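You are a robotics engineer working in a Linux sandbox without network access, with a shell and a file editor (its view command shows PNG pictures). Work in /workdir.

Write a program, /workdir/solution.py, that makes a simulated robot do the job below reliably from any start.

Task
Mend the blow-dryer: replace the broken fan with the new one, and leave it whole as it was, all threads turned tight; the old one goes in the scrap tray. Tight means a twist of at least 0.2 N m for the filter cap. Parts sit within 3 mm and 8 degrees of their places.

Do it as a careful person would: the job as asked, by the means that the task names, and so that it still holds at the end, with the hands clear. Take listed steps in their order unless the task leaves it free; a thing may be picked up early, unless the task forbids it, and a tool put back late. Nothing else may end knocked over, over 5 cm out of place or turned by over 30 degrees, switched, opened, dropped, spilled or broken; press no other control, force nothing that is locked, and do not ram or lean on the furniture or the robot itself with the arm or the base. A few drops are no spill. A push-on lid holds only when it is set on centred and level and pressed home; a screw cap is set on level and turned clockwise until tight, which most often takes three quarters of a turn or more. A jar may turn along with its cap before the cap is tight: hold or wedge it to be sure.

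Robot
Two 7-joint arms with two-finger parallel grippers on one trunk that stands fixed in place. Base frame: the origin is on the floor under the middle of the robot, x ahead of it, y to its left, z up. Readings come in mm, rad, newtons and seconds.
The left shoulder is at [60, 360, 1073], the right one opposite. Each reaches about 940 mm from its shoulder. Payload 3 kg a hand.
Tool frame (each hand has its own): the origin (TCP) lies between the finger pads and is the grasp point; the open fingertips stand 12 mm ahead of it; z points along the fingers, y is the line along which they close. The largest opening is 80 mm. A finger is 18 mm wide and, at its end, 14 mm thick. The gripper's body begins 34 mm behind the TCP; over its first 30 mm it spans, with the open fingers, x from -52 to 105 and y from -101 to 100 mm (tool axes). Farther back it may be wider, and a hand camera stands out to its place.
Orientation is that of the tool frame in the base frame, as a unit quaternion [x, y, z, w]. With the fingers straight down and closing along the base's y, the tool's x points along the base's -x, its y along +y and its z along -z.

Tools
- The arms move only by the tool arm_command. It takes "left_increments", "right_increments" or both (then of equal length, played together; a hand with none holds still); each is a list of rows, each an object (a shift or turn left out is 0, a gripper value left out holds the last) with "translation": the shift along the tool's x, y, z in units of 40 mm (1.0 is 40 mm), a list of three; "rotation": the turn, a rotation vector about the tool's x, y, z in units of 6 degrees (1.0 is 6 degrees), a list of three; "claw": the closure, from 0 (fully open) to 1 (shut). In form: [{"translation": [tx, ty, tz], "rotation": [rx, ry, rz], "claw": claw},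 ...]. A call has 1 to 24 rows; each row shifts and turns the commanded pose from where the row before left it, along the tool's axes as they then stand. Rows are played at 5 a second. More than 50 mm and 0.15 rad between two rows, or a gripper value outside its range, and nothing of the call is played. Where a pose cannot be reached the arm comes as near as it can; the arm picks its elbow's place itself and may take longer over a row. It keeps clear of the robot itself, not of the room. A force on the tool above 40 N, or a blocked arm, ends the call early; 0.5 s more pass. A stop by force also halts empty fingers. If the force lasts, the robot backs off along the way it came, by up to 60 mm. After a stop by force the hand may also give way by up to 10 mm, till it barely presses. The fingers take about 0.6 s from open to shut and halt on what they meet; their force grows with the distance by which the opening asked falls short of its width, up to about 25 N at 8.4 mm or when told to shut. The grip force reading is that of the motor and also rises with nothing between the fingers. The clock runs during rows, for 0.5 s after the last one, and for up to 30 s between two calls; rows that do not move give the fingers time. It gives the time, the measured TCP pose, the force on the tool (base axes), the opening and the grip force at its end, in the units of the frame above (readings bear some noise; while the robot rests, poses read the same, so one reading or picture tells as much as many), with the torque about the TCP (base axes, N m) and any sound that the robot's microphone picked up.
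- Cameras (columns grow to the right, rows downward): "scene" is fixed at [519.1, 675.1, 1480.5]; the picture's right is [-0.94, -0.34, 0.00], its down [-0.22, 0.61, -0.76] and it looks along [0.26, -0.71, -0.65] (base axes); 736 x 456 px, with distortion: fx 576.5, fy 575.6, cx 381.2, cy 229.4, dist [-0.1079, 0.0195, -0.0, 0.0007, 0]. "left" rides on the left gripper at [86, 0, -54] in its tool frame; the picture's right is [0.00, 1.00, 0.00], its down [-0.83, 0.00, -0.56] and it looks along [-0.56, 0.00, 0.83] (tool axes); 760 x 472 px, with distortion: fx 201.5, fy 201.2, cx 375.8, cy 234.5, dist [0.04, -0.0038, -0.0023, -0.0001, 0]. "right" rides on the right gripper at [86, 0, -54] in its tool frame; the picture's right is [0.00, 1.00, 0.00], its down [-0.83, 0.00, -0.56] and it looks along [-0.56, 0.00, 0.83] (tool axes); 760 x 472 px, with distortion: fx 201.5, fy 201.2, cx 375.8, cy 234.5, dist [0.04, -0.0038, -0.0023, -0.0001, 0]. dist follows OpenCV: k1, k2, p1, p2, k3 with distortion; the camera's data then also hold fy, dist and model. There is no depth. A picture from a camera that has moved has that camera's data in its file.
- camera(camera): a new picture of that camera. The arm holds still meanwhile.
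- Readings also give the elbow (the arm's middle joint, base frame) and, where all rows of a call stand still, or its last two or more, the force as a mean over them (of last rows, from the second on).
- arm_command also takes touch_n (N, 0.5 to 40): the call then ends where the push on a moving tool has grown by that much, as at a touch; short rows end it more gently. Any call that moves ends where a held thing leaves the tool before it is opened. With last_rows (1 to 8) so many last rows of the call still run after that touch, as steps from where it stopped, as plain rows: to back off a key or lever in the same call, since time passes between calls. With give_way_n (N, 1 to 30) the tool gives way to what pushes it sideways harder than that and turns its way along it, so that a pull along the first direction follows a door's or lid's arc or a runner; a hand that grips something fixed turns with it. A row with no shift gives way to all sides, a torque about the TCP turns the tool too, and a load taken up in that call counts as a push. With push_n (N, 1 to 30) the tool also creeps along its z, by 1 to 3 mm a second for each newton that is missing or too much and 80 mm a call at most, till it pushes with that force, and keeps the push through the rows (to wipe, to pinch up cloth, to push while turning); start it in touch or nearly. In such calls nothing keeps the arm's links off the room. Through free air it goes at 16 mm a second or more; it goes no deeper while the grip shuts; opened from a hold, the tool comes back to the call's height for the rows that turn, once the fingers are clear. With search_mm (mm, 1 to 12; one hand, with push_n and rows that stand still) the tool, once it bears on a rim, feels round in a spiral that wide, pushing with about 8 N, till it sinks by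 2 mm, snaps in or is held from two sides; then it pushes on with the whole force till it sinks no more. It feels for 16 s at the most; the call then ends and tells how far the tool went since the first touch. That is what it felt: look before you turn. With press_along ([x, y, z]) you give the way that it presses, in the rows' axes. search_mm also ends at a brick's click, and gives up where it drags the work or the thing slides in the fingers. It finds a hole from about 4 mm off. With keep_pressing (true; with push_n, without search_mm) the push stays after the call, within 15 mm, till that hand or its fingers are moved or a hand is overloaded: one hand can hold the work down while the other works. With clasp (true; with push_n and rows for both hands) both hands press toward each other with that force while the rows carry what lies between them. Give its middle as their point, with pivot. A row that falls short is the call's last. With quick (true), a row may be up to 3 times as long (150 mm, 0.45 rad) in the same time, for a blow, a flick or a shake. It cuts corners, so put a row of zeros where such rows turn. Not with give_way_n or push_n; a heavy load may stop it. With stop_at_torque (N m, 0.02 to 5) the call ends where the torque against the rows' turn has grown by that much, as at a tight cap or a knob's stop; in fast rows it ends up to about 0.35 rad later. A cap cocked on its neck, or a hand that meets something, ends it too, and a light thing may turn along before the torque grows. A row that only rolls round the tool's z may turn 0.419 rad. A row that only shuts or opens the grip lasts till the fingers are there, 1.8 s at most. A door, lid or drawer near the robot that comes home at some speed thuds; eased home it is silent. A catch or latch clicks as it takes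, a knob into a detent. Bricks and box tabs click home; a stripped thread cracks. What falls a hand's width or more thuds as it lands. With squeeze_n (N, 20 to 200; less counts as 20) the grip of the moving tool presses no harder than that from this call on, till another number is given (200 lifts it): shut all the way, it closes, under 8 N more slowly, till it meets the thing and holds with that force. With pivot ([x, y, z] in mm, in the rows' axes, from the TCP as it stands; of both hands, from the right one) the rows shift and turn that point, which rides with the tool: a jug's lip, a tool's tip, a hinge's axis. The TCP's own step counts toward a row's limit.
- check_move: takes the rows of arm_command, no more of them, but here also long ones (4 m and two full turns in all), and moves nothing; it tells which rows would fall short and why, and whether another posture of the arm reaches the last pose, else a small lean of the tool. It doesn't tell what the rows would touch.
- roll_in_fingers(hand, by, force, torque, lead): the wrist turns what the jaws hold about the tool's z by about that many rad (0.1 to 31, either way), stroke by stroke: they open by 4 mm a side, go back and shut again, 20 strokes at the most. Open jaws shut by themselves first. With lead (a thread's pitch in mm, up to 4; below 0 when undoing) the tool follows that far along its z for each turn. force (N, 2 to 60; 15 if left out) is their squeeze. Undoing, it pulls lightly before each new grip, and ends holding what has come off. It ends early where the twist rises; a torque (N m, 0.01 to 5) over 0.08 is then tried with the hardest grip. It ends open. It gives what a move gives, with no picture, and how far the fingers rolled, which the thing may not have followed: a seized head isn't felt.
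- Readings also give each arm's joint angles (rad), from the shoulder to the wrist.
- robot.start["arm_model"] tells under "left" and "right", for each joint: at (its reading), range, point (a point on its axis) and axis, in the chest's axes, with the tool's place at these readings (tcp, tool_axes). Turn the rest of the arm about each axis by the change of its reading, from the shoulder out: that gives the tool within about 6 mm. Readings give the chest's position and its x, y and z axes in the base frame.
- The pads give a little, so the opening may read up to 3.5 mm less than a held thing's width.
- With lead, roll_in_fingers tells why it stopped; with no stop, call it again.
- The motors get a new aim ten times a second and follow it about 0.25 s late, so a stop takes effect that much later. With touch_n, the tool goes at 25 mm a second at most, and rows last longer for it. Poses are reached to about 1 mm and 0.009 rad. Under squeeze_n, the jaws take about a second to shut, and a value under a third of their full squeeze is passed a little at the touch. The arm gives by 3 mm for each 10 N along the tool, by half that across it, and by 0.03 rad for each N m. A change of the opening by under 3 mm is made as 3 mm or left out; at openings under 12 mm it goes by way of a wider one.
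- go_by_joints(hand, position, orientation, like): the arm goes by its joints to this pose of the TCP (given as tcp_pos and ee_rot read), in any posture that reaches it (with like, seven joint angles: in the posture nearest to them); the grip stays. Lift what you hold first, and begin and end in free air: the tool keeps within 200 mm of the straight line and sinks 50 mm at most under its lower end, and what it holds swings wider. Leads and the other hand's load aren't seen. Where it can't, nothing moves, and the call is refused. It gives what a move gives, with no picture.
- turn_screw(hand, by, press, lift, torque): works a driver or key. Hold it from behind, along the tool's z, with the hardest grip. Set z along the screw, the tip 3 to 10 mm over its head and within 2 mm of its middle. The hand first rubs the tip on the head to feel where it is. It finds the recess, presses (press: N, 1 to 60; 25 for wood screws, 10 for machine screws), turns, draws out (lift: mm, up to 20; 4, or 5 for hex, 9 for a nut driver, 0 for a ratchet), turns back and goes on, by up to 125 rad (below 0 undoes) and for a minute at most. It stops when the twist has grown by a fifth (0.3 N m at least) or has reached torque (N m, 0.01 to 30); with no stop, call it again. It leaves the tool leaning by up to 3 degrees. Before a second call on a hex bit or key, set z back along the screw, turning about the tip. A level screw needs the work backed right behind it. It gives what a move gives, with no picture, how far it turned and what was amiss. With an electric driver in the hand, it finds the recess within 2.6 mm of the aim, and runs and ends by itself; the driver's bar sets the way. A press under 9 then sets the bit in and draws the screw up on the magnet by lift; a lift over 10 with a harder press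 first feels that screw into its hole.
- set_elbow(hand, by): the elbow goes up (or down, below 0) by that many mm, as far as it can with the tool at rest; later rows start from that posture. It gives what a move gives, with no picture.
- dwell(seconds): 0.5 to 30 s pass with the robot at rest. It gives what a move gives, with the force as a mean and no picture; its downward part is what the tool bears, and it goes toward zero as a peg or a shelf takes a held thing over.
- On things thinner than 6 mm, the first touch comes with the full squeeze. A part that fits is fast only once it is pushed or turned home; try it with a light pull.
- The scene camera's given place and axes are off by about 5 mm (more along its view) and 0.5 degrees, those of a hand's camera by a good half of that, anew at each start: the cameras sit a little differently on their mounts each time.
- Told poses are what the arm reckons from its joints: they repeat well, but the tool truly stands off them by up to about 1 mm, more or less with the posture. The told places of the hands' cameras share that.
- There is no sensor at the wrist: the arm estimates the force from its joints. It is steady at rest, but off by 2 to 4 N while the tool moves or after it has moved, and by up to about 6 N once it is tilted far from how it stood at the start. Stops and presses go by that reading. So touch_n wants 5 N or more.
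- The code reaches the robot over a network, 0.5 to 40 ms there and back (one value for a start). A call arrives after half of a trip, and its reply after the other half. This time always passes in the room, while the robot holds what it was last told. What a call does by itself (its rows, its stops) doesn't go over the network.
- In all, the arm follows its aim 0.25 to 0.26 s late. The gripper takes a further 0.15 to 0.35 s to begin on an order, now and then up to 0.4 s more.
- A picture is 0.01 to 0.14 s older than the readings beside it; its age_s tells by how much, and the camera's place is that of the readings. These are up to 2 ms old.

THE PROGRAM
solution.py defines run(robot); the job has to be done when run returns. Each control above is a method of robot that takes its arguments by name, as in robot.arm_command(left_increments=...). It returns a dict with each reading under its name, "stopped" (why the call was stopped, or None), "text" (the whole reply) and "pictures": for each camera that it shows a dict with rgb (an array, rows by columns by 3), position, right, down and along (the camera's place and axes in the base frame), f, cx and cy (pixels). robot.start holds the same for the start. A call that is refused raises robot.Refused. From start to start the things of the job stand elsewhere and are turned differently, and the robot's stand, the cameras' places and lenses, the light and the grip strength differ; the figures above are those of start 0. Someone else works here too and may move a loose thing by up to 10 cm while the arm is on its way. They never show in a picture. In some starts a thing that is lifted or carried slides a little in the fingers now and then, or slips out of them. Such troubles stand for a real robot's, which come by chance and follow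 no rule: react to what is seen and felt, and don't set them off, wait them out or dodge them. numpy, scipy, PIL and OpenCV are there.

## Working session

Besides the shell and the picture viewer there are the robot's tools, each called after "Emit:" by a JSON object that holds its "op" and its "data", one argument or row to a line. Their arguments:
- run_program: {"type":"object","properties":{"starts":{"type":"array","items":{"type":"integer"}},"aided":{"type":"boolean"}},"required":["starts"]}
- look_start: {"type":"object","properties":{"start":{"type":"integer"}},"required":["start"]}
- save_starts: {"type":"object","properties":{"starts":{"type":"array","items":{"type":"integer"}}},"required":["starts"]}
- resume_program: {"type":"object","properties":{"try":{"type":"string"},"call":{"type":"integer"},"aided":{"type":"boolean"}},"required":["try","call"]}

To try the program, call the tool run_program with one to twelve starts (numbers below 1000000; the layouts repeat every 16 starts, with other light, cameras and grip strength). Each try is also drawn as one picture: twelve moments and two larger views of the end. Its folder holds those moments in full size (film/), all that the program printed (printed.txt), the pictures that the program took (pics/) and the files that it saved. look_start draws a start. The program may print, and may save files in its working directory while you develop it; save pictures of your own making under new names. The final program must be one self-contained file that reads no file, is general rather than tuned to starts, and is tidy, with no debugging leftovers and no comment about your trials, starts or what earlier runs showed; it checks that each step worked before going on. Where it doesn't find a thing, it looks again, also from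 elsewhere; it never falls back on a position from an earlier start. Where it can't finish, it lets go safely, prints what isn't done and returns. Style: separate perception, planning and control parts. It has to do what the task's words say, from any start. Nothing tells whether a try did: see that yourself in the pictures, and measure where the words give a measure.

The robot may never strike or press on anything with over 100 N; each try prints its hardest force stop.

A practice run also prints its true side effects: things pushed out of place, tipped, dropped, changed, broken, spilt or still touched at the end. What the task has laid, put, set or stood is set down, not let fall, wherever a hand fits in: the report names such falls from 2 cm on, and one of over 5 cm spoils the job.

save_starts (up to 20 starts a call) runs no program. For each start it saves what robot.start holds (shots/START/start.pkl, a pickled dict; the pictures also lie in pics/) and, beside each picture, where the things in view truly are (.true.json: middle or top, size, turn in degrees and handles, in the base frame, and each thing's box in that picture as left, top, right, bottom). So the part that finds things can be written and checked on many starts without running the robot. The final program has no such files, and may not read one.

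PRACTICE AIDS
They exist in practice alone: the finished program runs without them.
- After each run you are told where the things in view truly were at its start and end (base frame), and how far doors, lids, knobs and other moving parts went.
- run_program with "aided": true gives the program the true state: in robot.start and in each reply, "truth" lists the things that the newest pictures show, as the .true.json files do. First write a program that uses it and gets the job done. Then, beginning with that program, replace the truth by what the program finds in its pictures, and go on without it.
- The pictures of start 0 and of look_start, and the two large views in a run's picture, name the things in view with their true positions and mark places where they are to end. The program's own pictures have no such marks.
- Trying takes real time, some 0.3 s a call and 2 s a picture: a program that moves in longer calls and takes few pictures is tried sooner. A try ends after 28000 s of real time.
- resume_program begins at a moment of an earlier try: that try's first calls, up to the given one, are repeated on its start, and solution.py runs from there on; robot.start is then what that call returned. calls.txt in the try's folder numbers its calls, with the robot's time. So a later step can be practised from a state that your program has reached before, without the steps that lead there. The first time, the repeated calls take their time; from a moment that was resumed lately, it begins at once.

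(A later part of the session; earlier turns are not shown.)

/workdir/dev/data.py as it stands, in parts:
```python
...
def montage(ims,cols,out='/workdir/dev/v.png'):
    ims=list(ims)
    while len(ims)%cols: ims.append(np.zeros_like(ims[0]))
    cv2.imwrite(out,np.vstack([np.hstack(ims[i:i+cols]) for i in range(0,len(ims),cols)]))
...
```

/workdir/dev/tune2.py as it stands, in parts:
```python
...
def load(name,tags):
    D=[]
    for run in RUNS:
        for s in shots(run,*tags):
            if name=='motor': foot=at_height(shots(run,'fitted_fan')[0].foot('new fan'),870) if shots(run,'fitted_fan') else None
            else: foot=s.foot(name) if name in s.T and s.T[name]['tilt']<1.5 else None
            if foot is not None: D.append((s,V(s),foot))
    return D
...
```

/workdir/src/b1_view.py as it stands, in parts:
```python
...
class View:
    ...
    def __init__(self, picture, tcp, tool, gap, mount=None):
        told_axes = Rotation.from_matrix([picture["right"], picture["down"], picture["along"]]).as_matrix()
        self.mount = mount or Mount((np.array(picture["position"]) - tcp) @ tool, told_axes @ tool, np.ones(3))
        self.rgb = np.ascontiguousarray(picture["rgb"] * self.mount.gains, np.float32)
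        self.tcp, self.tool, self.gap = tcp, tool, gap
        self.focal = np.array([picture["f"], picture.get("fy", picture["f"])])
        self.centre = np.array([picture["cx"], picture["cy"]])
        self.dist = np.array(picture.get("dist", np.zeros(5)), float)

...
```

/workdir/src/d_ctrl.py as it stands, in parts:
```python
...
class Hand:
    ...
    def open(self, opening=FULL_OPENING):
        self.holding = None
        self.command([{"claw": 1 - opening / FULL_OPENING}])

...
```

Emit:
{"op": "run_program", "data": {
  "starts": [37,38,39,40,41,42,43,44,45,46,47,48]
}}

```text
start 37: the program ran to its end; ended at 356 s after 198 calls; force stops 0; side effects: none; picture: runs/034_start37/film.png
truly, at the start (base frame, mm): new fan middle [646.0, 103.0, 752.0], turned -80.0 degrees; filter cap middle [778.0, 62.0, 884.0], turned -25.0 degrees; scrap tray top [808.0, -68.0, 744.0], turned -90.0 degrees; little pot middle [663.0, -206.0, 753.0], turned -90.0 degrees; square lotion bottle middle [758.0, -233.0, 779.0], turned -82.0 degrees; little funnel middle [753.0, -166.0, 762.0], turned -90.0 degrees; little pot middle [663.0, -286.0, 753.0], turned -90.0 degrees; cord inlet middle [646.0, 305.0, 750.0], turned -90.0 degrees; square spray bottle middle [838.0, -233.0, 779.0], turned -82.0 degrees; square shampoo bottle middle [838.0, -166.0, 779.0], turned -82.0 degrees; capacitor middle [638.0, 385.0, 750.0], turned -90.0 degrees; kit caddy middle [788.0, -371.0, 754.0], turned -90.0 degrees; scrap tray middle [808.0, -68.0, 753.0], turned -90.0 degrees; pot lid middle [663.0, -456.0, 746.0], turned -90.0 degrees; blow-dryer body middle [800.0, 108.0, 813.0], turned -25.0 degrees
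truly, at the end (base frame, mm): lint basket middle [778.0, 62.0, 883.0], turned -23.0 degrees; filter cap middle [778.0, 62.0, 884.0], turned -25.0 degrees; broken fan middle [824.0, -70.0, 756.0], turned -101.0 degrees; scrap tray top [808.0, -68.0, 744.0], turned -90.0 degrees; capacitor middle [638.0, 385.0, 750.0], turned -90.0 degrees; cord inlet middle [646.0, 305.0, 750.0], turned -90.0 degrees; switch block middle [646.0, 456.0, 750.0], turned -90.0 degrees; pot lid middle [663.0, -456.0, 746.0], turned -90.0 degrees; little pot middle [663.0, -286.0, 753.0], turned -90.0 degrees; cold shot button middle [716.0, 456.0, 750.0], turned -90.0 degrees; little pot middle [663.0, -206.0, 753.0], turned -90.0 degrees; square lotion bottle middle [758.0, -233.0, 779.0], turned -82.0 degrees; kit caddy middle [788.0, -371.0, 754.0], turned -90.0 degrees; bottle cap middle [758.0, -506.0, 748.0], turned -90.0 degrees; bottom shell middle [740.0, 543.0, 771.0], turned -90.0 degrees; top shell middle [780.0, 348.0, 763.0], turned -90.0 degrees
The blow-dryer is mended.

start 38: the program ran to its end; ended at 355 s after 202 calls; force stops 0; side effects: none; picture: runs/034_start38/film.png
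truly, at the start (base frame, mm): new fan middle [574.0, 135.0, 752.0], turned -119.0 degrees; filter cap middle [728.0, 12.0, 884.0], turned -25.0 degrees; scrap tray top [758.0, -118.0, 744.0], turned -90.0 degrees; cord inlet middle [596.0, 255.0, 750.0], turned -90.0 degrees; little pot middle [613.0, -256.0, 753.0], turned -90.0 degrees; capacitor middle [588.0, 335.0, 750.0], turned -90.0 degrees; little pot middle [613.0, -336.0, 753.0], turned -90.0 degrees; little funnel middle [703.0, -216.0, 762.0], turned -90.0 degrees; square lotion bottle middle [708.0, -283.0, 779.0], turned -82.0 degrees; switch block middle [596.0, 407.0, 750.0], turned -90.0 degrees; cold shot button middle [666.0, 406.0, 750.0], turned -90.0 degrees; square shampoo bottle middle [788.0, -216.0, 779.0], turned -82.0 degrees; blow-dryer body middle [750.0, 58.0, 813.0], turned -25.0 degrees; top shell middle [730.0, 298.0, 763.0], turned -90.0 degrees; square spray bottle middle [788.0, -283.0, 779.0], turned -82.0 degrees; scrap tray middle [758.0, -118.0, 753.0], turned -90.0 degrees
truly, at the end (base frame, mm): lint basket middle [730.0, 12.0, 883.0], turned -23.0 degrees; filter cap middle [729.0, 12.0, 884.0], turned -26.0 degrees; broken fan middle [755.0, -116.0, 756.0], turned -131.0 degrees; scrap tray top [758.0, -118.0, 744.0], turned -90.0 degrees; capacitor middle [588.0, 335.0, 750.0], turned -90.0 degrees; little pot middle [613.0, -336.0, 753.0], turned -90.0 degrees; cord inlet middle [596.0, 255.0, 750.0], turned -90.0 degrees; little pot middle [613.0, -256.0, 753.0], turned -90.0 degrees; pot lid middle [613.0, -506.0, 746.0], turned -90.0 degrees; cold shot button middle [666.0, 406.0, 750.0], turned -90.0 degrees; square lotion bottle middle [708.0, -283.0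, 779.0], turned -82.0 degrees; bottom shell middle [690.0, 493.0, 771.0], turned -90.0 degrees; kit caddy middle [738.0, -421.0, 754.0], turned -90.0 degrees; little funnel middle [703.0, -216.0, 762.0], turned -90.0 degrees; top shell middle [730.0, 298.0, 763.0], turned -90.0 degrees; bottle cap middle [708.0, -556.0, 748.0], turned -90.0 degrees
The blow-dryer is mended.

start 39: the program ran to its end; ended at 355 s after 201 calls; force stops 0; side effects: none; picture: runs/034_start39/film.png
truly, at the start (base frame, mm): lint basket middle [728.0, 12.0, 883.0], turned -25.0 degrees; new fan middle [739.0, 185.0, 752.0], turned -92.0 degrees; filter cap middle [728.0, 12.0, 884.0], turned -25.0 degrees; scrap tray top [758.0, -118.0, 744.0], turned -90.0 degrees; little pot middle [613.0, -256.0, 753.0], turned -90.0 degrees; square lotion bottle middle [708.0, -283.0, 779.0], turned -82.0 degrees; little pot middle [613.0, -336.0, 753.0], turned -90.0 degrees; little funnel middle [703.0, -216.0, 762.0], turned -90.0 degrees; cord inlet middle [596.0, 255.0, 750.0], turned -90.0 degrees; capacitor middle [588.0, 335.0, 750.0], turned -90.0 degrees; square spray bottle middle [788.0, -283.0, 779.0], turned -82.0 degrees; square shampoo bottle middle [788.0, -216.0, 779.0], turned -82.0 degrees; switch block middle [596.0, 407.0, 750.0], turned -90.0 degrees; kit caddy middle [738.0, -421.0, 754.0], turned -90.0 degrees; blow-dryer body middle [750.0, 58.0, 813.0], turned -25.0 degrees; top shell middle [730.0, 298.0, 763.0], turned -90.0 degrees
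truly, at the end (base frame, mm): lint basket middle [728.0, 12.0, 883.0], turned -24.0 degrees; filter cap middle [729.0, 12.0, 884.0], turned -26.0 degrees; broken fan middle [759.0, -120.0, 756.0], turned -114.0 degrees; scrap tray top [759.0, -118.0, 744.0], turned -90.0 degrees; capacitor middle [588.0, 335.0, 750.0], turned -90.0 degrees; switch block middle [596.0, 407.0, 750.0], turned -90.0 degrees; little pot middle [613.0, -336.0, 753.0], turned -90.0 degrees; cord inlet middle [596.0, 255.0, 750.0], turned -90.0 degrees; little pot middle [613.0, -256.0, 753.0], turned -90.0 degrees; pot lid middle [613.0, -506.0, 746.0], turned -90.0 degrees; cold shot button middle [666.0, 406.0, 750.0], turned -90.0 degrees; square lotion bottle middle [708.0, -283.0, 779.0], turned -82.0 degrees; bottom shell middle [690.0, 493.0, 771.0], turned -90.0 degrees; kit caddy middle [738.0, -421.0, 754.0], turned -90.0 degrees; little funnel middle [703.0, -216.0, 762.0], turned -90.0 degrees; top shell middle [730.0, 298.0, 763.0], turned -90.0 degrees
The blow-dryer is mended.

start 40: the program ran to its end; ended at 411 s after 247 calls; force stops 0; side effects: none; picture: runs/034_start40/film.png
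truly, at the start (base frame, mm): lint basket middle [728.0, 12.0, 883.0], turned -25.0 degrees; new fan middle [618.0, 129.0, 752.0], turned -77.0 degrees; filter cap middle [728.0, 12.0, 884.0], turned -25.0 degrees; scrap tray top [758.0, -118.0, 744.0], turned -90.0 degrees; little funnel middle [703.0, -216.0, 762.0], turned -90.0 degrees; little pot middle [613.0, -256.0, 753.0], turned -90.0 degrees; square lotion bottle middle [708.0, -283.0, 779.0], turned -82.0 degrees; square shampoo bottle middle [788.0, -216.0, 779.0], turned -82.0 degrees; blow-dryer body middle [750.0, 58.0, 813.0], turned -25.0 degrees; cord inlet middle [596.0, 255.0, 750.0], turned -90.0 degrees; little pot middle [613.0, -336.0, 753.0], turned -90.0 degrees; scrap tray middle [758.0, -118.0, 753.0], turned -90.0 degrees; capacitor middle [588.0, 335.0, 750.0], turned -90.0 degrees; square spray bottle middle [788.0, -283.0, 779.0], turned -82.0 degrees; switch block middle [596.0, 407.0, 750.0], turned -90.0 degrees; top shell middle [730.0, 298.0, 763.0], turned -90.0 degrees
truly, at the end (base frame, mm): lint basket middle [728.0, 13.0, 883.0], turned -22.0 degrees; filter cap middle [729.0, 12.0, 884.0], turned -25.0 degrees; broken fan middle [753.0, -114.0, 756.0], turned -126.0 degrees; scrap tray top [758.0, -118.0, 744.0], turned -90.0 degrees; capacitor middle [588.0, 335.0, 750.0], turned -90.0 degrees; switch block middle [596.0, 407.0, 750.0], turned -90.0 degrees; little pot middle [613.0, -336.0, 753.0], turned -90.0 degrees; cord inlet middle [596.0, 255.0, 750.0], turned -90.0 degrees; little pot middle [613.0, -256.0, 753.0], turned -90.0 degrees; pot lid middle [613.0, -506.0, 746.0], turned -90.0 degrees; cold shot button middle [666.0, 406.0, 750.0], turned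 -90.0 degrees; square lotion bottle middle [708.0, -283.0, 779.0], turned -82.0 degrees; bottom shell middle [690.0, 493.0, 771.0], turned -90.0 degrees; kit caddy middle [738.0, -421.0, 754.0], turned -90.0 degrees; little funnel middle [703.0, -216.0, 762.0], turned -90.0 degrees; top shell middle [730.0, 298.0, 763.0], turned -90.0 degrees
Trying again, because the fingers met something on the way to the filter cap.
The blow-dryer is mended.

start 41: the program ran to its end; ended at 366 s after 213 calls; force stops 0; side effects: none; picture: runs/034_start41/film.png
truly, at the start (base frame, mm): new fan middle [645.0, 60.0, 752.0], turned -91.0 degrees; filter cap middle [728.0, 12.0, 884.0], turned -25.0 degrees; scrap tray top [758.0, -118.0, 744.0], turned -90.0 degrees; little pot middle [613.0, -256.0, 753.0], turned -90.0 degrees; little funnel middle [703.0, -216.0, 762.0], turned -90.0 degrees; square lotion bottle middle [708.0, -283.0, 779.0], turned -82.0 degrees; little pot middle [613.0, -336.0, 753.0], turned -90.0 degrees; square shampoo bottle middle [788.0, -216.0, 779.0], turned -82.0 degrees; cord inlet middle [596.0, 255.0, 750.0], turned -90.0 degrees; blow-dryer body middle [750.0, 58.0, 813.0], turned -25.0 degrees; square spray bottle middle [788.0, -283.0, 779.0], turned -82.0 degrees; scrap tray middle [758.0, -118.0, 753.0], turned -90.0 degrees; capacitor middle [588.0, 335.0, 750.0], turned -90.0 degrees; top shell middle [730.0, 298.0, 763.0], turned -90.0 degrees; kit caddy middle [738.0, -421.0, 754.0], turned -90.0 degrees; switch block middle [596.0, 407.0, 750.0], turned -90.0 degrees
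truly, at the end (base frame, mm): lint basket middle [728.0, 13.0, 883.0], turned -25.0 degrees; filter cap middle [728.0, 12.0, 884.0], turned -27.0 degrees; broken fan middle [750.0, -117.0, 756.0], turned -102.0 degrees; scrap tray top [758.0, -118.0, 744.0], turned -90.0 degrees; capacitor middle [588.0, 335.0, 750.0], turned -90.0 degrees; little pot middle [613.0, -336.0, 753.0], turned -90.0 degrees; cord inlet middle [596.0, 255.0, 750.0], turned -90.0 degrees; little pot middle [613.0, -256.0, 753.0], turned -90.0 degrees; cold shot button middle [666.0, 406.0, 750.0], turned -90.0 degrees; pot lid middle [613.0, -506.0, 746.0], turned -90.0 degrees; square lotion bottle middle [708.0, -283.0, 779.0], turned -82.0 degrees; bottom shell middle [690.0, 493.0, 771.0], turned -90.0 degrees; kit caddy middle [738.0, -421.0, 754.0], turned -90.0 degrees; little funnel middle [703.0, -216.0, 762.0], turned -90.0 degrees; top shell middle [730.0, 298.0, 763.0], turned -90.0 degrees; bottle cap middle [708.0, -556.0, 748.0], turned -90.0 degrees
The blow-dryer is mended.

start 42: the program ran to its end; ended at 362 s after 207 calls; force stops 0; side effects: none; picture: runs/034_start42/film.png
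truly, at the start (base frame, mm): new fan middle [687.0, -9.0, 752.0], turned -83.0 degrees; filter cap middle [778.0, -88.0, 884.0], turned -25.0 degrees; scrap tray top [808.0, -218.0, 744.0], turned -90.0 degrees; little funnel middle [753.0, -316.0, 762.0], turned -90.0 degrees; little pot middle [663.0, -356.0, 753.0], turned -90.0 degrees; square lotion bottle middle [758.0, -383.0, 779.0], turned -82.0 degrees; little pot middle [663.0, -436.0, 753.0], turned -90.0 degrees; blow-dryer body middle [800.0, -42.0, 813.0], turned -25.0 degrees; square shampoo bottle middle [838.0, -316.0, 779.0], turned -82.0 degrees; scrap tray middle [808.0, -218.0, 753.0], turned -90.0 degrees; square spray bottle middle [838.0, -383.0, 779.0], turned -82.0 degrees; cord inlet middle [646.0, 155.0, 750.0], turned -90.0 degrees; capacitor middle [638.0, 235.0, 750.0], turned -90.0 degrees
truly, at the end (base frame, mm): new fan middle [779.0, -89.0, 883.0], turned -93.0 degrees; filter cap middle [779.0, -89.0, 884.0], turned 156.0 degrees; broken fan middle [806.0, -217.0, 756.0], turned -105.0 degrees; scrap tray top [809.0, -218.0, 744.0], turned -90.0 degrees; switch block middle [646.0, 307.0, 750.0], turned -90.0 degrees; little pot middle [663.0, -356.0, 753.0], turned -90.0 degrees; little pot middle [663.0, -436.0, 753.0], turned -90.0 degrees; capacitor middle [638.0, 235.0, 750.0], turned -90.0 degrees; cold shot button middle [716.0, 307.0, 750.0], turned -90.0 degrees; square lotion bottle middle [758.0, -383.0, 779.0], turned -82.0 degrees; little funnel middle [753.0, -316.0, 762.0], turned -90.0 degrees; bottom shell middle [740.0, 393.0, 771.0], turned -90.0 degrees; mouth grille middle [732.0, 520.0, 761.0], turned 0.0 degrees; cord inlet middle [646.0, 155.0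, 750.0], turned -90.0 degrees; pot lid middle [663.0, -606.0, 746.0], turned -90.0 degrees; intake screen middle [732.0, 600.0, 764.0], turned 0.0 degrees
The blow-dryer is mended.

start 43: the program ran to its end; ended at 354 s after 194 calls; force stops 0; side effects: none; picture: runs/034_start43/film.png
truly, at the start (base frame, mm): lint basket middle [728.0, 62.0, 883.0], turned -25.0 degrees; new fan middle [670.0, 233.0, 752.0], turned -92.0 degrees; filter cap middle [728.0, 62.0, 884.0], turned -25.0 degrees; scrap tray top [614.0, 75.0, 744.0], turned -7.0 degrees; little pot middle [613.0, -206.0, 753.0], turned -90.0 degrees; capacitor middle [588.0, 385.0, 750.0], turned -90.0 degrees; little funnel middle [703.0, -166.0, 762.0], turned -90.0 degrees; cord inlet middle [596.0, 305.0, 750.0], turned -90.0 degrees; switch block middle [596.0, 457.0, 750.0], turned -90.0 degrees; blow-dryer body middle [750.0, 108.0, 813.0], turned -25.0 degrees; square lotion bottle middle [708.0, -233.0, 779.0], turned -82.0 degrees; cold shot button middle [666.0, 457.0, 750.0], turned -90.0 degrees; scrap tray middle [614.0, 75.0, 753.0], turned -7.0 degrees; little pot middle [613.0, -286.0, 753.0], turned -90.0 degrees; top shell middle [730.0, 348.0, 763.0], turned -90.0 degrees; bottom shell middle [690.0, 543.0, 771.0], turned -90.0 degrees
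truly, at the end (base frame, mm): lint basket middle [727.0, 63.0, 883.0], turned -26.0 degrees; filter cap middle [728.0, 63.0, 884.0], turned -23.0 degrees; broken fan middle [613.0, 74.0, 756.0], turned -95.0 degrees; scrap tray top [615.0, 75.0, 744.0], turned -7.0 degrees; capacitor middle [588.0, 385.0, 750.0], turned -90.0 degrees; cord inlet middle [596.0, 305.0, 750.0], turned -90.0 degrees; switch block middle [596.0, 457.0, 750.0], turned -90.0 degrees; pot lid middle [613.0, -456.0, 746.0], turned -90.0 degrees; little pot middle [613.0, -286.0, 753.0], turned -90.0 degrees; cold shot button middle [666.0, 457.0, 750.0], turned -90.0 degrees; little pot middle [613.0, -206.0, 753.0], turned -90.0 degrees; square lotion bottle middle [708.0, -233.0, 779.0], turned -82.0 degrees; kit caddy middle [738.0, -371.0, 754.0], turned -90.0 degrees; top shell middle [730.0, 348.0, 763.0], turned -90.0 degrees; bottle cap middle [708.0, -506.0, 748.0], turned -90.0 degrees; bottom shell middle [690.0, 543.0, 771.0], turned -90.0 degrees
The blow-dryer is mended.

start 44: the program ran to its end; ended at 400 s after 236 calls; force stops 0; side effects: none; picture: runs/034_start44/film.png
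truly, at the start (base frame, mm): new fan middle [631.0, 63.0, 752.0], turned -57.0 degrees; filter cap middle [778.0, 62.0, 884.0], turned -25.0 degrees; scrap tray top [808.0, -68.0, 744.0], turned -90.0 degrees; little pot middle [663.0, -206.0, 753.0], turned -90.0 degrees; little pot middle [663.0, -286.0, 753.0], turned -90.0 degrees; little funnel middle [753.0, -166.0, 762.0], turned -90.0 degrees; square lotion bottle middle [758.0, -233.0, 779.0], turned -82.0 degrees; square shampoo bottle middle [838.0, -166.0, 779.0], turned -82.0 degrees; cord inlet middle [646.0, 305.0, 750.0], turned -90.0 degrees; square spray bottle middle [838.0, -233.0, 779.0], turned -82.0 degrees; scrap tray middle [808.0, -68.0, 753.0], turned -90.0 degrees; blow-dryer body middle [800.0, 108.0, 813.0], turned -25.0 degrees; capacitor middle [638.0, 385.0, 750.0], turned -90.0 degrees; kit caddy middle [788.0, -371.0, 754.0], turned -90.0 degrees; pot lid middle [663.0, -456.0, 746.0], turned -90.0 degrees
truly, at the end (base frame, mm): lint basket middle [780.0, 62.0, 883.0], turned -24.0 degrees; filter cap middle [779.0, 62.0, 884.0], turned -27.0 degrees; broken fan middle [806.0, -68.0, 756.0], turned -115.0 degrees; scrap tray top [809.0, -68.0, 744.0], turned -90.0 degrees; capacitor middle [638.0, 385.0, 750.0], turned -90.0 degrees; cord inlet middle [646.0, 305.0, 750.0], turned -90.0 degrees; switch block middle [646.0, 456.0, 750.0], turned -90.0 degrees; pot lid middle [663.0, -456.0, 746.0], turned -90.0 degrees; little pot middle [663.0, -286.0, 753.0], turned -90.0 degrees; cold shot button middle [716.0, 456.0, 750.0], turned -90.0 degrees; little pot middle [663.0, -206.0, 753.0], turned -90.0 degrees; square lotion bottle middle [758.0, -233.0, 779.0], turned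 -82.0 degrees; kit caddy middle [788.0, -371.0, 754.0], turned -90.0 degrees; bottle cap middle [758.0, -506.0, 748.0], turned -90.0 degrees; top shell middle [780.0, 348.0, 763.0], turned -90.0 degrees; bottom shell middle [740.0, 543.0, 771.0], turned -90.0 degrees
Trying again, because the new fan has slid in the fingers.
The blow-dryer is mended.

start 45: the program ran to its end; ended at 506 s after 325 calls; force stops 0; side effects: sd cover on the floor; picture: runs/034_start45/film.png
truly, at the start (base frame, mm): new fan middle [707.0, 249.0, 752.0], turned -74.0 degrees; filter cap middle [778.0, 112.0, 884.0], turned -25.0 degrees; scrap tray top [808.0, -18.0, 744.0], turned -90.0 degrees; little pot middle [663.0, -156.0, 753.0], turned -90.0 degrees; little pot middle [663.0, -236.0, 753.0], turned -90.0 degrees; little funnel middle [753.0, -116.0, 762.0], turned -90.0 degrees; cord inlet middle [646.0, 355.0, 750.0], turned -90.0 degrees; square lotion bottle middle [758.0, -183.0, 779.0], turned -82.0 degrees; capacitor middle [638.0, 435.0, 750.0], turned -90.0 degrees; square shampoo bottle middle [838.0, -116.0, 779.0], turned -82.0 degrees; square spray bottle middle [838.0, -183.0, 779.0], turned -82.0 degrees; blow-dryer body middle [800.0, 158.0, 813.0], turned -25.0 degrees; scrap tray middle [808.0, -18.0, 753.0], turned -90.0 degrees
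truly, at the end (base frame, mm): lint basket middle [778.0, 113.0, 883.0], turned -24.0 degrees; filter cap middle [318.0, 1138.0, 30.0], turned -94.0 degrees; broken fan middle [796.0, -34.0, 756.0], turned -65.0 degrees; scrap tray top [812.0, -18.0, 744.0], turned -90.0 degrees; capacitor middle [638.0, 435.0, 750.0], turned -90.0 degrees; cord inlet middle [646.0, 355.0, 750.0], turned -90.0 degrees; pot lid middle [663.0, -406.0, 746.0], turned -90.0 degrees; switch block middle [646.0, 507.0, 750.0], turned -90.0 degrees; little pot middle [663.0, -236.0, 753.0], turned -90.0 degrees; cold shot button middle [716.0, 507.0, 750.0], turned -90.0 degrees; little pot middle [664.0, -169.0, 753.0], turned -94.0 degrees; bottle cap middle [758.0, -456.0, 748.0], turned -90.0 degrees; kit caddy middle [788.0, -321.0, 754.0], turned -90.0 degrees; top shell middle [780.0, 398.0, 763.0], turned -90.0 degrees; square lotion bottle middle [758.0, -183.0, 779.0], turned -82.0 degrees
Trying again, because the filter cap slipped out of the fingers.
Trying again, because the filter cap slipped out of the fingers.
Could not screw the filter cap tight, because the filter cap was not found on the bench.
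Not done: screw the filter cap tight.

start 46: the program ran to its end; ended at 533 s after 311 calls; force stops 0; side effects: none; picture: runs/034_start46/film.png
truly, at the start (base frame, mm): new fan middle [689.0, 122.0, 752.0], turned -81.0 degrees; filter cap middle [778.0, 12.0, 884.0], turned -25.0 degrees; scrap tray top [808.0, -118.0, 744.0], turned -90.0 degrees; little pot middle [663.0, -256.0, 753.0], turned -90.0 degrees; little pot middle [663.0, -336.0, 753.0], turned -90.0 degrees; cord inlet middle [646.0, 255.0, 750.0], turned -90.0 degrees; little funnel middle [753.0, -216.0, 762.0], turned -90.0 degrees; square lotion bottle middle [758.0, -283.0, 779.0], turned -82.0 degrees; capacitor middle [638.0, 335.0, 750.0], turned -90.0 degrees; switch block middle [646.0, 406.0, 750.0], turned -90.0 degrees; pot lid middle [663.0, -506.0, 746.0], turned -90.0 degrees
truly, at the end (base frame, mm): lint basket middle [778.0, 13.0, 883.0], turned 170.0 degrees; filter cap middle [779.0, 12.0, 884.0], turned -26.0 degrees; broken fan middle [804.0, -115.0, 756.0], turned -115.0 degrees; scrap tray top [809.0, -118.0, 744.0], turned -90.0 degrees; capacitor middle [638.0, 335.0, 750.0], turned -90.0 degrees; switch block middle [646.0, 406.0, 750.0], turned -90.0 degrees; little pot middle [663.0, -336.0, 753.0], turned -90.0 degrees; cord inlet middle [646.0, 255.0, 750.0], turned -90.0 degrees; little pot middle [663.0, -256.0, 753.0], turned -90.0 degrees; pot lid middle [663.0, -506.0, 746.0], turned -90.0 degrees; cold shot button middle [716.0, 406.0, 750.0], turned -90.0 degrees; square lotion bottle middle [758.0, -283.0, 779.0], turned -82.0 degrees; bottom shell middle [740.0, 493.0, 771.0], turned -90.0 degrees; little funnel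 middle [753.0, -216.0, 762.0], turned -90.0 degrees; kit caddy middle [788.0, -421.0, 754.0], turned -90.0 degrees; top shell middle [780.0, 298.0, 763.0], turned -90.0 degrees
Trying again, because the lint basket slipped out of the fingers.
The blow-dryer is mended.

start 47: the program ran to its end; ended at 385 s after 223 calls; force stops 0; side effects: none; picture: runs/034_start47/film.png
truly, at the start (base frame, mm): new fan middle [574.0, 157.0, 752.0], turned -127.0 degrees; filter cap middle [728.0, 112.0, 884.0], turned -25.0 degrees; scrap tray top [758.0, -18.0, 744.0], turned -90.0 degrees; cord inlet middle [596.0, 355.0, 750.0], turned -90.0 degrees; capacitor middle [588.0, 435.0, 750.0], turned -90.0 degrees; little funnel middle [703.0, -116.0, 762.0], turned -90.0 degrees; square lotion bottle middle [708.0, -183.0, 779.0], turned -82.0 degrees; little pot middle [613.0, -156.0, 753.0], turned -90.0 degrees; square shampoo bottle middle [788.0, -116.0, 779.0], turned -82.0 degrees; switch block middle [596.0, 507.0, 750.0], turned -90.0 degrees; square spray bottle middle [788.0, -183.0, 779.0], turned -82.0 degrees; little pot middle [613.0, -236.0, 753.0], turned -90.0 degrees; blow-dryer body middle [750.0, 158.0, 813.0], turned -25.0 degrees; scrap tray middle [758.0, -18.0, 753.0], turned -90.0 degrees; cold shot button middle [666.0, 506.0, 750.0], turned -90.0 degrees; top shell middle [730.0, 398.0, 763.0], turned -90.0 degrees
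truly, at the end (base frame, mm): lint basket middle [728.0, 113.0, 883.0], turned -23.0 degrees; filter cap middle [728.0, 112.0, 884.0], turned 61.0 degrees; broken fan middle [759.0, -19.0, 756.0], turned -113.0 degrees; scrap tray top [762.0, -18.0, 744.0], turned -90.0 degrees; cord inlet middle [596.0, 355.0, 750.0], turned -90.0 degrees; capacitor middle [588.0, 435.0, 750.0], turned -90.0 degrees; pot lid middle [613.0, -406.0, 746.0], turned -90.0 degrees; little pot middle [613.0, -236.0, 753.0], turned -90.0 degrees; cold shot button middle [666.0, 506.0, 750.0], turned -90.0 degrees; bottle cap middle [708.0, -456.0, 748.0], turned -90.0 degrees; kit caddy middle [738.0, -321.0, 754.0], turned -90.0 degrees; little pot middle [613.0, -156.0, 753.0], turned -90.0 degrees; top shell middle [730.0, 398.0, 763.0], turned -90.0 degrees; square lotion bottle middle [708.0, -183.0, 779.0], turned -82.0 degrees; bottom shell middle [690.0, 593.0, 771.0], turned -90.0 degrees; blow-dryer body middle [749.0, 158.0, 813.0], turned -25.0 degrees
Trying again, because the filter cap slipped out of the fingers.
The blow-dryer is mended.

start 48: the program ran to its end; ended at 355 s after 202 calls; force stops 0; side effects: none; picture: runs/034_start48/film.png
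truly, at the start (base frame, mm): new fan middle [661.0, 149.0, 752.0], turned -91.0 degrees; filter cap middle [778.0, 112.0, 884.0], turned -25.0 degrees; scrap tray top [808.0, -18.0, 744.0], turned -90.0 degrees; cord inlet middle [646.0, 355.0, 750.0], turned -90.0 degrees; capacitor middle [638.0, 435.0, 750.0], turned -90.0 degrees; switch block middle [646.0, 506.0, 750.0], turned -90.0 degrees; cold shot button middle [716.0, 506.0, 750.0], turned -90.0 degrees; top shell middle [780.0, 398.0, 763.0], turned -90.0 degrees; blow-dryer body middle [800.0, 158.0, 813.0], turned -25.0 degrees; little pot middle [663.0, -156.0, 753.0], turned -90.0 degrees; little funnel middle [753.0, -116.0, 762.0], turned -90.0 degrees; square lotion bottle middle [758.0, -183.0, 779.0], turned -82.0 degrees; little pot middle [663.0, -236.0, 753.0], turned -90.0 degrees; bottom shell middle [740.0, 593.0, 771.0], turned -90.0 degrees
truly, at the end (base frame, mm): lint basket middle [779.0, 112.0, 883.0], turned -24.0 degrees; filter cap middle [778.0, 112.0, 884.0], turned -26.0 degrees; broken fan middle [794.0, -35.0, 756.0], turned -75.0 degrees; scrap tray top [809.0, -18.0, 744.0], turned -90.0 degrees; capacitor middle [638.0, 435.0, 750.0], turned -90.0 degrees; cord inlet middle [646.0, 355.0, 750.0], turned -90.0 degrees; pot lid middle [663.0, -406.0, 746.0], turned -90.0 degrees; switch block middle [646.0, 506.0, 750.0], turned -90.0 degrees; little pot middle [663.0, -236.0, 753.0], turned -90.0 degrees; cold shot button middle [716.0, 506.0, 750.0], turned -90.0 degrees; little pot middle [663.0, -156.0, 753.0], turned -90.0 degrees; bottle cap middle [758.0, -456.0, 748.0], turned -90.0 degrees; kit caddy middle [788.0, -321.0, 754.0], turned -90.0 degrees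; top shell middle [780.0, 398.0, 763.0], turned -90.0 degrees; square lotion bottle middle [758.0, -183.0, 779.0], turned -82.0 degrees
The blow-dryer is mended.
```

View /workdir/runs/034_start45/film.png

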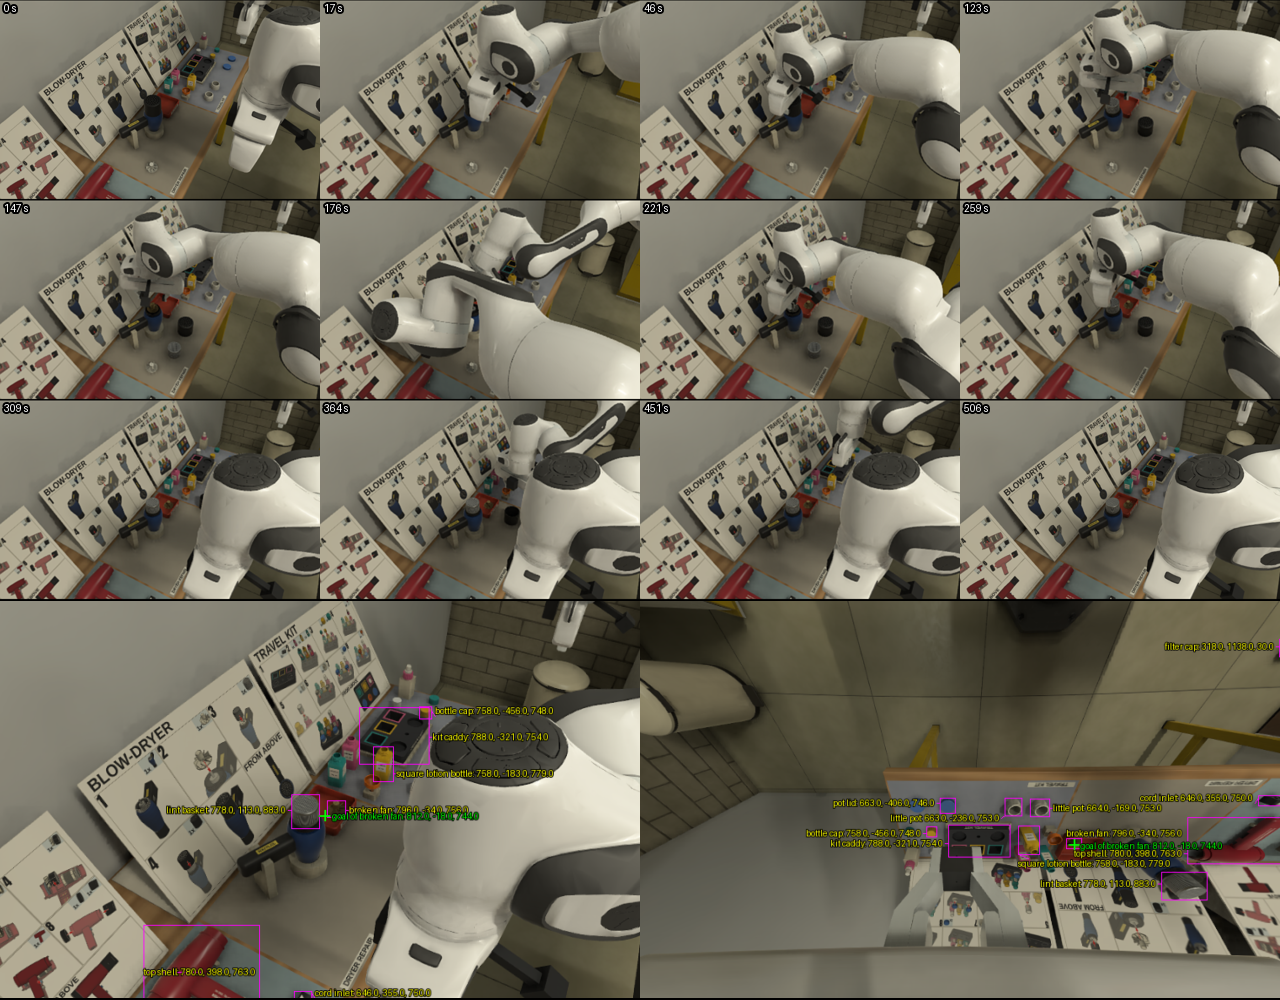

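```bash
cd /workdir
awk '$3!="" {printf "%s:%s:%s ", $1,$2,substr($4,1,4)} END{print ""}' runs/034_start45/calls.txt | fold -w 220 | tail -n 14; ls runs/034_start45/pics | grep png | tr '\n' ' '; ls runs/034_start45 runs/034_start45/film
```

```text
m_ 129:220.8:arm_ 130:221.5:arm_ 131:222.2:arm_ 132:222.9:arm_ 133:223.6:arm_ 134:224.6:arm_ 135:225.2:arm_ 136:225.9:arm_ 137:226.7:arm_ 138:228.2:arm_ 139:229.3:arm_ 140:231.9:arm_ 141:233.2:arm_ 142:233.2:came 143:235
.7:arm_ 144:236.4:arm_ 145:236.4:came 146:236.7:chec 147:238.4:arm_ 148:238.4:came 149:239.8:arm_ 150:241.1:arm_ 151:241.2:came 152:241.9:arm_ 153:242.6:arm_ 154:244.5:arm_ 155:246.1:arm_ 156:247.2:arm_ 157:250.5:arm_ 15
8:250.5:came 159:251.7:arm_ 160:253.1:arm_ 161:253.8:arm_ 162:257.1:arm_ 163:258.2:arm_ 164:259.5:arm_ 165:262.5:arm_ 166:263.6:arm_ 167:263.6:came 168:266.1:arm_ 169:266.8:arm_ 170:266.8:came 171:267.4:chec 172:268.9:ar
m_ 173:268.9:came 174:269.6:arm_ 175:271.0:arm_ 176:271.0:came 177:271.8:arm_ 178:272.5:arm_ 179:273.2:arm_ 180:273.9:arm_ 181:274.6:arm_ 182:276.7:arm_ 183:278.5:arm_ 184:279.6:arm_ 185:281.4:arm_ 186:282.1:arm_ 187:283
.5:arm_ 188:286.2:arm_ 189:289.4:arm_ 190:289.4:came 191:291.1:arm_ 192:291.1:came 193:292.4:arm_ 194:292.4:came 195:295.2:arm_ 196:298.2:arm_ 197:298.2:came 198:299.8:arm_ 199:299.8:came 200:301.1:arm_ 201:301.1:came 20
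2:308.9:arm_ 203:311.9:arm_ 204:313.4:arm_ 205:313.4:came 206:316.8:arm_ 207:317.5:arm_ 208:317.5:came 209:321.2:arm_ 210:321.9:arm_ 211:321.9:came 212:325.6:arm_ 213:326.4:arm_ 214:326.4:came 215:328.8:chec 216:334.2:ar
m_ 217:336.1:arm_ 218:336.8:arm_ 219:338.9:arm_ 220:339.6:arm_ 221:341.7:arm_ 222:343.4:arm_ 223:344.5:chec 224:346.7:arm_ 225:348.2:arm_ 226:350.7:arm_ 227:351.6:arm_ 228:352.9:arm_ 229:355.3:arm_ 230:356.2:arm_ 231:356
.2:came 232:359.7:arm_ 233:360.4:arm_ 234:360.4:came 235:364.3:arm_ 236:365.0:arm_ 237:365.0:came 238:368.8:arm_ 239:369.5:arm_ 240:369.5:came 241:371.3:chec 242:376.6:arm_ 243:378.3:arm_ 244:379.0:arm_ 245:381.1:arm_ 24
6:381.8:arm_ 247:382.5:arm_ 248:383.2:arm_ 249:383.9:arm_ 250:386.0:arm_ 251:387.6:arm_ 252:390.1:chec 253:395.5:arm_ 254:398.4:arm_ 255:399.7:arm_ 256:402.4:arm_ 257:403.5:arm_ 258:404.9:arm_ 259:410.2:arm_ 260:413.7:ar
m_ 261:414.6:arm_ 262:414.6:came 263:418.1:arm_ 264:418.8:arm_ 265:418.8:came 266:422.7:arm_ 267:423.4:arm_ 268:423.4:came 269:427.1:arm_ 270:427.9:arm_ 271:427.9:came 272:429.3:chec 273:431.4:arm_ 274:432.1:arm_ 275:434
.2:arm_ 276:434.9:arm_ 277:435.6:arm_ 278:437.7:arm_ 279:439.5:arm_ 280:440.8:chec 281:442.7:arm_ 282:443.4:arm_ 283:444.3:arm_ 284:449.6:arm_ 285:449.6:came 286:451.1:arm_ 287:451.1:came 288:452.4:arm_ 289:452.4:came 29
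0:455.3:arm_ 291:457.6:arm_ 292:457.6:came 293:459.1:arm_ 294:459.1:came 295:460.4:arm_ 296:460.4:came 297:466.7:arm_ 298:470.1:arm_ 299:470.2:came 300:472.0:arm_ 301:472.0:came 302:472.9:arm_ 303:473.0:came 304:475.7:ar
m_ 305:478.0:arm_ 306:478.0:came 307:479.7:arm_ 308:479.7:came 309:480.6:arm_ 310:480.6:came 311:486.7:arm_ 312:490.1:arm_ 313:490.1:came 314:492.2:arm_ 315:492.2:came 316:493.1:arm_ 317:493.1:came 318:495.6:arm_ 319:497
.9:arm_ 320:497.9:came 321:499.9:arm_ 322:499.9:came 323:500.8:arm_ 324:500.8:came 325:506.4:arm_ 
000_left.png 000_right.png 000_scene.png 005_left.png 006_right.png 010_right.png 012_right.png 015_right.png 019_left.png 021_left.png 023_left.png 027_left.png 030_left.png 034_left.png 037_left.png 058_left.png 062_left.png 065_left.png 080_left.png 084_left.png 087_left.png 110_right.png 112_right.png 119_right.png 120_right.png 125_left.png 128_left.png 131_left.png 134_left.png 146_left.png 163_left.png 166_left.png 169_left.png 172_left.png 180_left.png 190_left.png 193_left.png 196_left.png 199_left.png 215_right.png 217_right.png 219_right.png 222_left.png 224_left.png 226_left.png 231_right.png 234_right.png 237_right.png 241_right.png 259_right.png 262_right.png 266_right.png 269_right.png 293_right.png 296_right.png 299_right.png 303_right.png 317_right.png 320_right.png 322_right.png 325_left.png 327_left.png 329_left.png 332_right.png 334_right.png 336_right.png 340_left.png 342_left.png 344_left.png 347_right.png 349_right.png 351_right.png 354_left.png 356_left.png 359_left.png runs/034_start45:
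calls.txt
film
film.png
pics
printed.txt
solution.py

runs/034_start45/film:
00_0s.png
01_17s.png
02_46s.png
03_123s.png
04_147s.png
05_176s.png
06_221s.png
07_259s.png
08_309s.png
09_364s.png
10_451s.png
11_506s.png
```

```bash
cd /workdir/dev; cat > y8.py <<'E'
from data import *
import json
r='/workdir/runs/034_start45/pics/'
N=['199_left','231_right','237_right','259_right','266_right','293_right','296_right','299_right','303_right']
ims=[]
for n in N:
    im=cv2.imread(r+n+'.png')[:400,130:630].copy(); cv2.putText(im,n,(3,14),0,0.5,(0,255,255),1); ims.append(im)
    j=json.load(open(r+n+'.json')); print(n,np.round(j['position']))
montage(ims,3)
E
python y8.py; sed -n '181,187p;278,284p' ../runs/034_start45/calls.txt
```

```text
199_left [591.  51. 877.]
231_right [597.  -9. 933.]
237_right [ 627. -213.  934.]
259_right [623.  88. 935.]
266_right [ 650. -116.  934.]
293_right [617.  90. 934.]
296_right [560.  -7. 934.]
299_right [ 644. -115.  934.]
303_right [768. -62. 934.]
181 274.6 s arm_command
182 276.7 s arm_command
183 278.5 s arm_command
184 279.6 s arm_command
185 281.4 s arm_command
186 282.1 s arm_command
187 283.5 s arm_command
278 437.7 s arm_command
279 439.5 s arm_command
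280 440.8 s check_move
281 442.7 s arm_command
282 443.4 s arm_command
283 444.3 s arm_command
284 449.6 s arm_command
```

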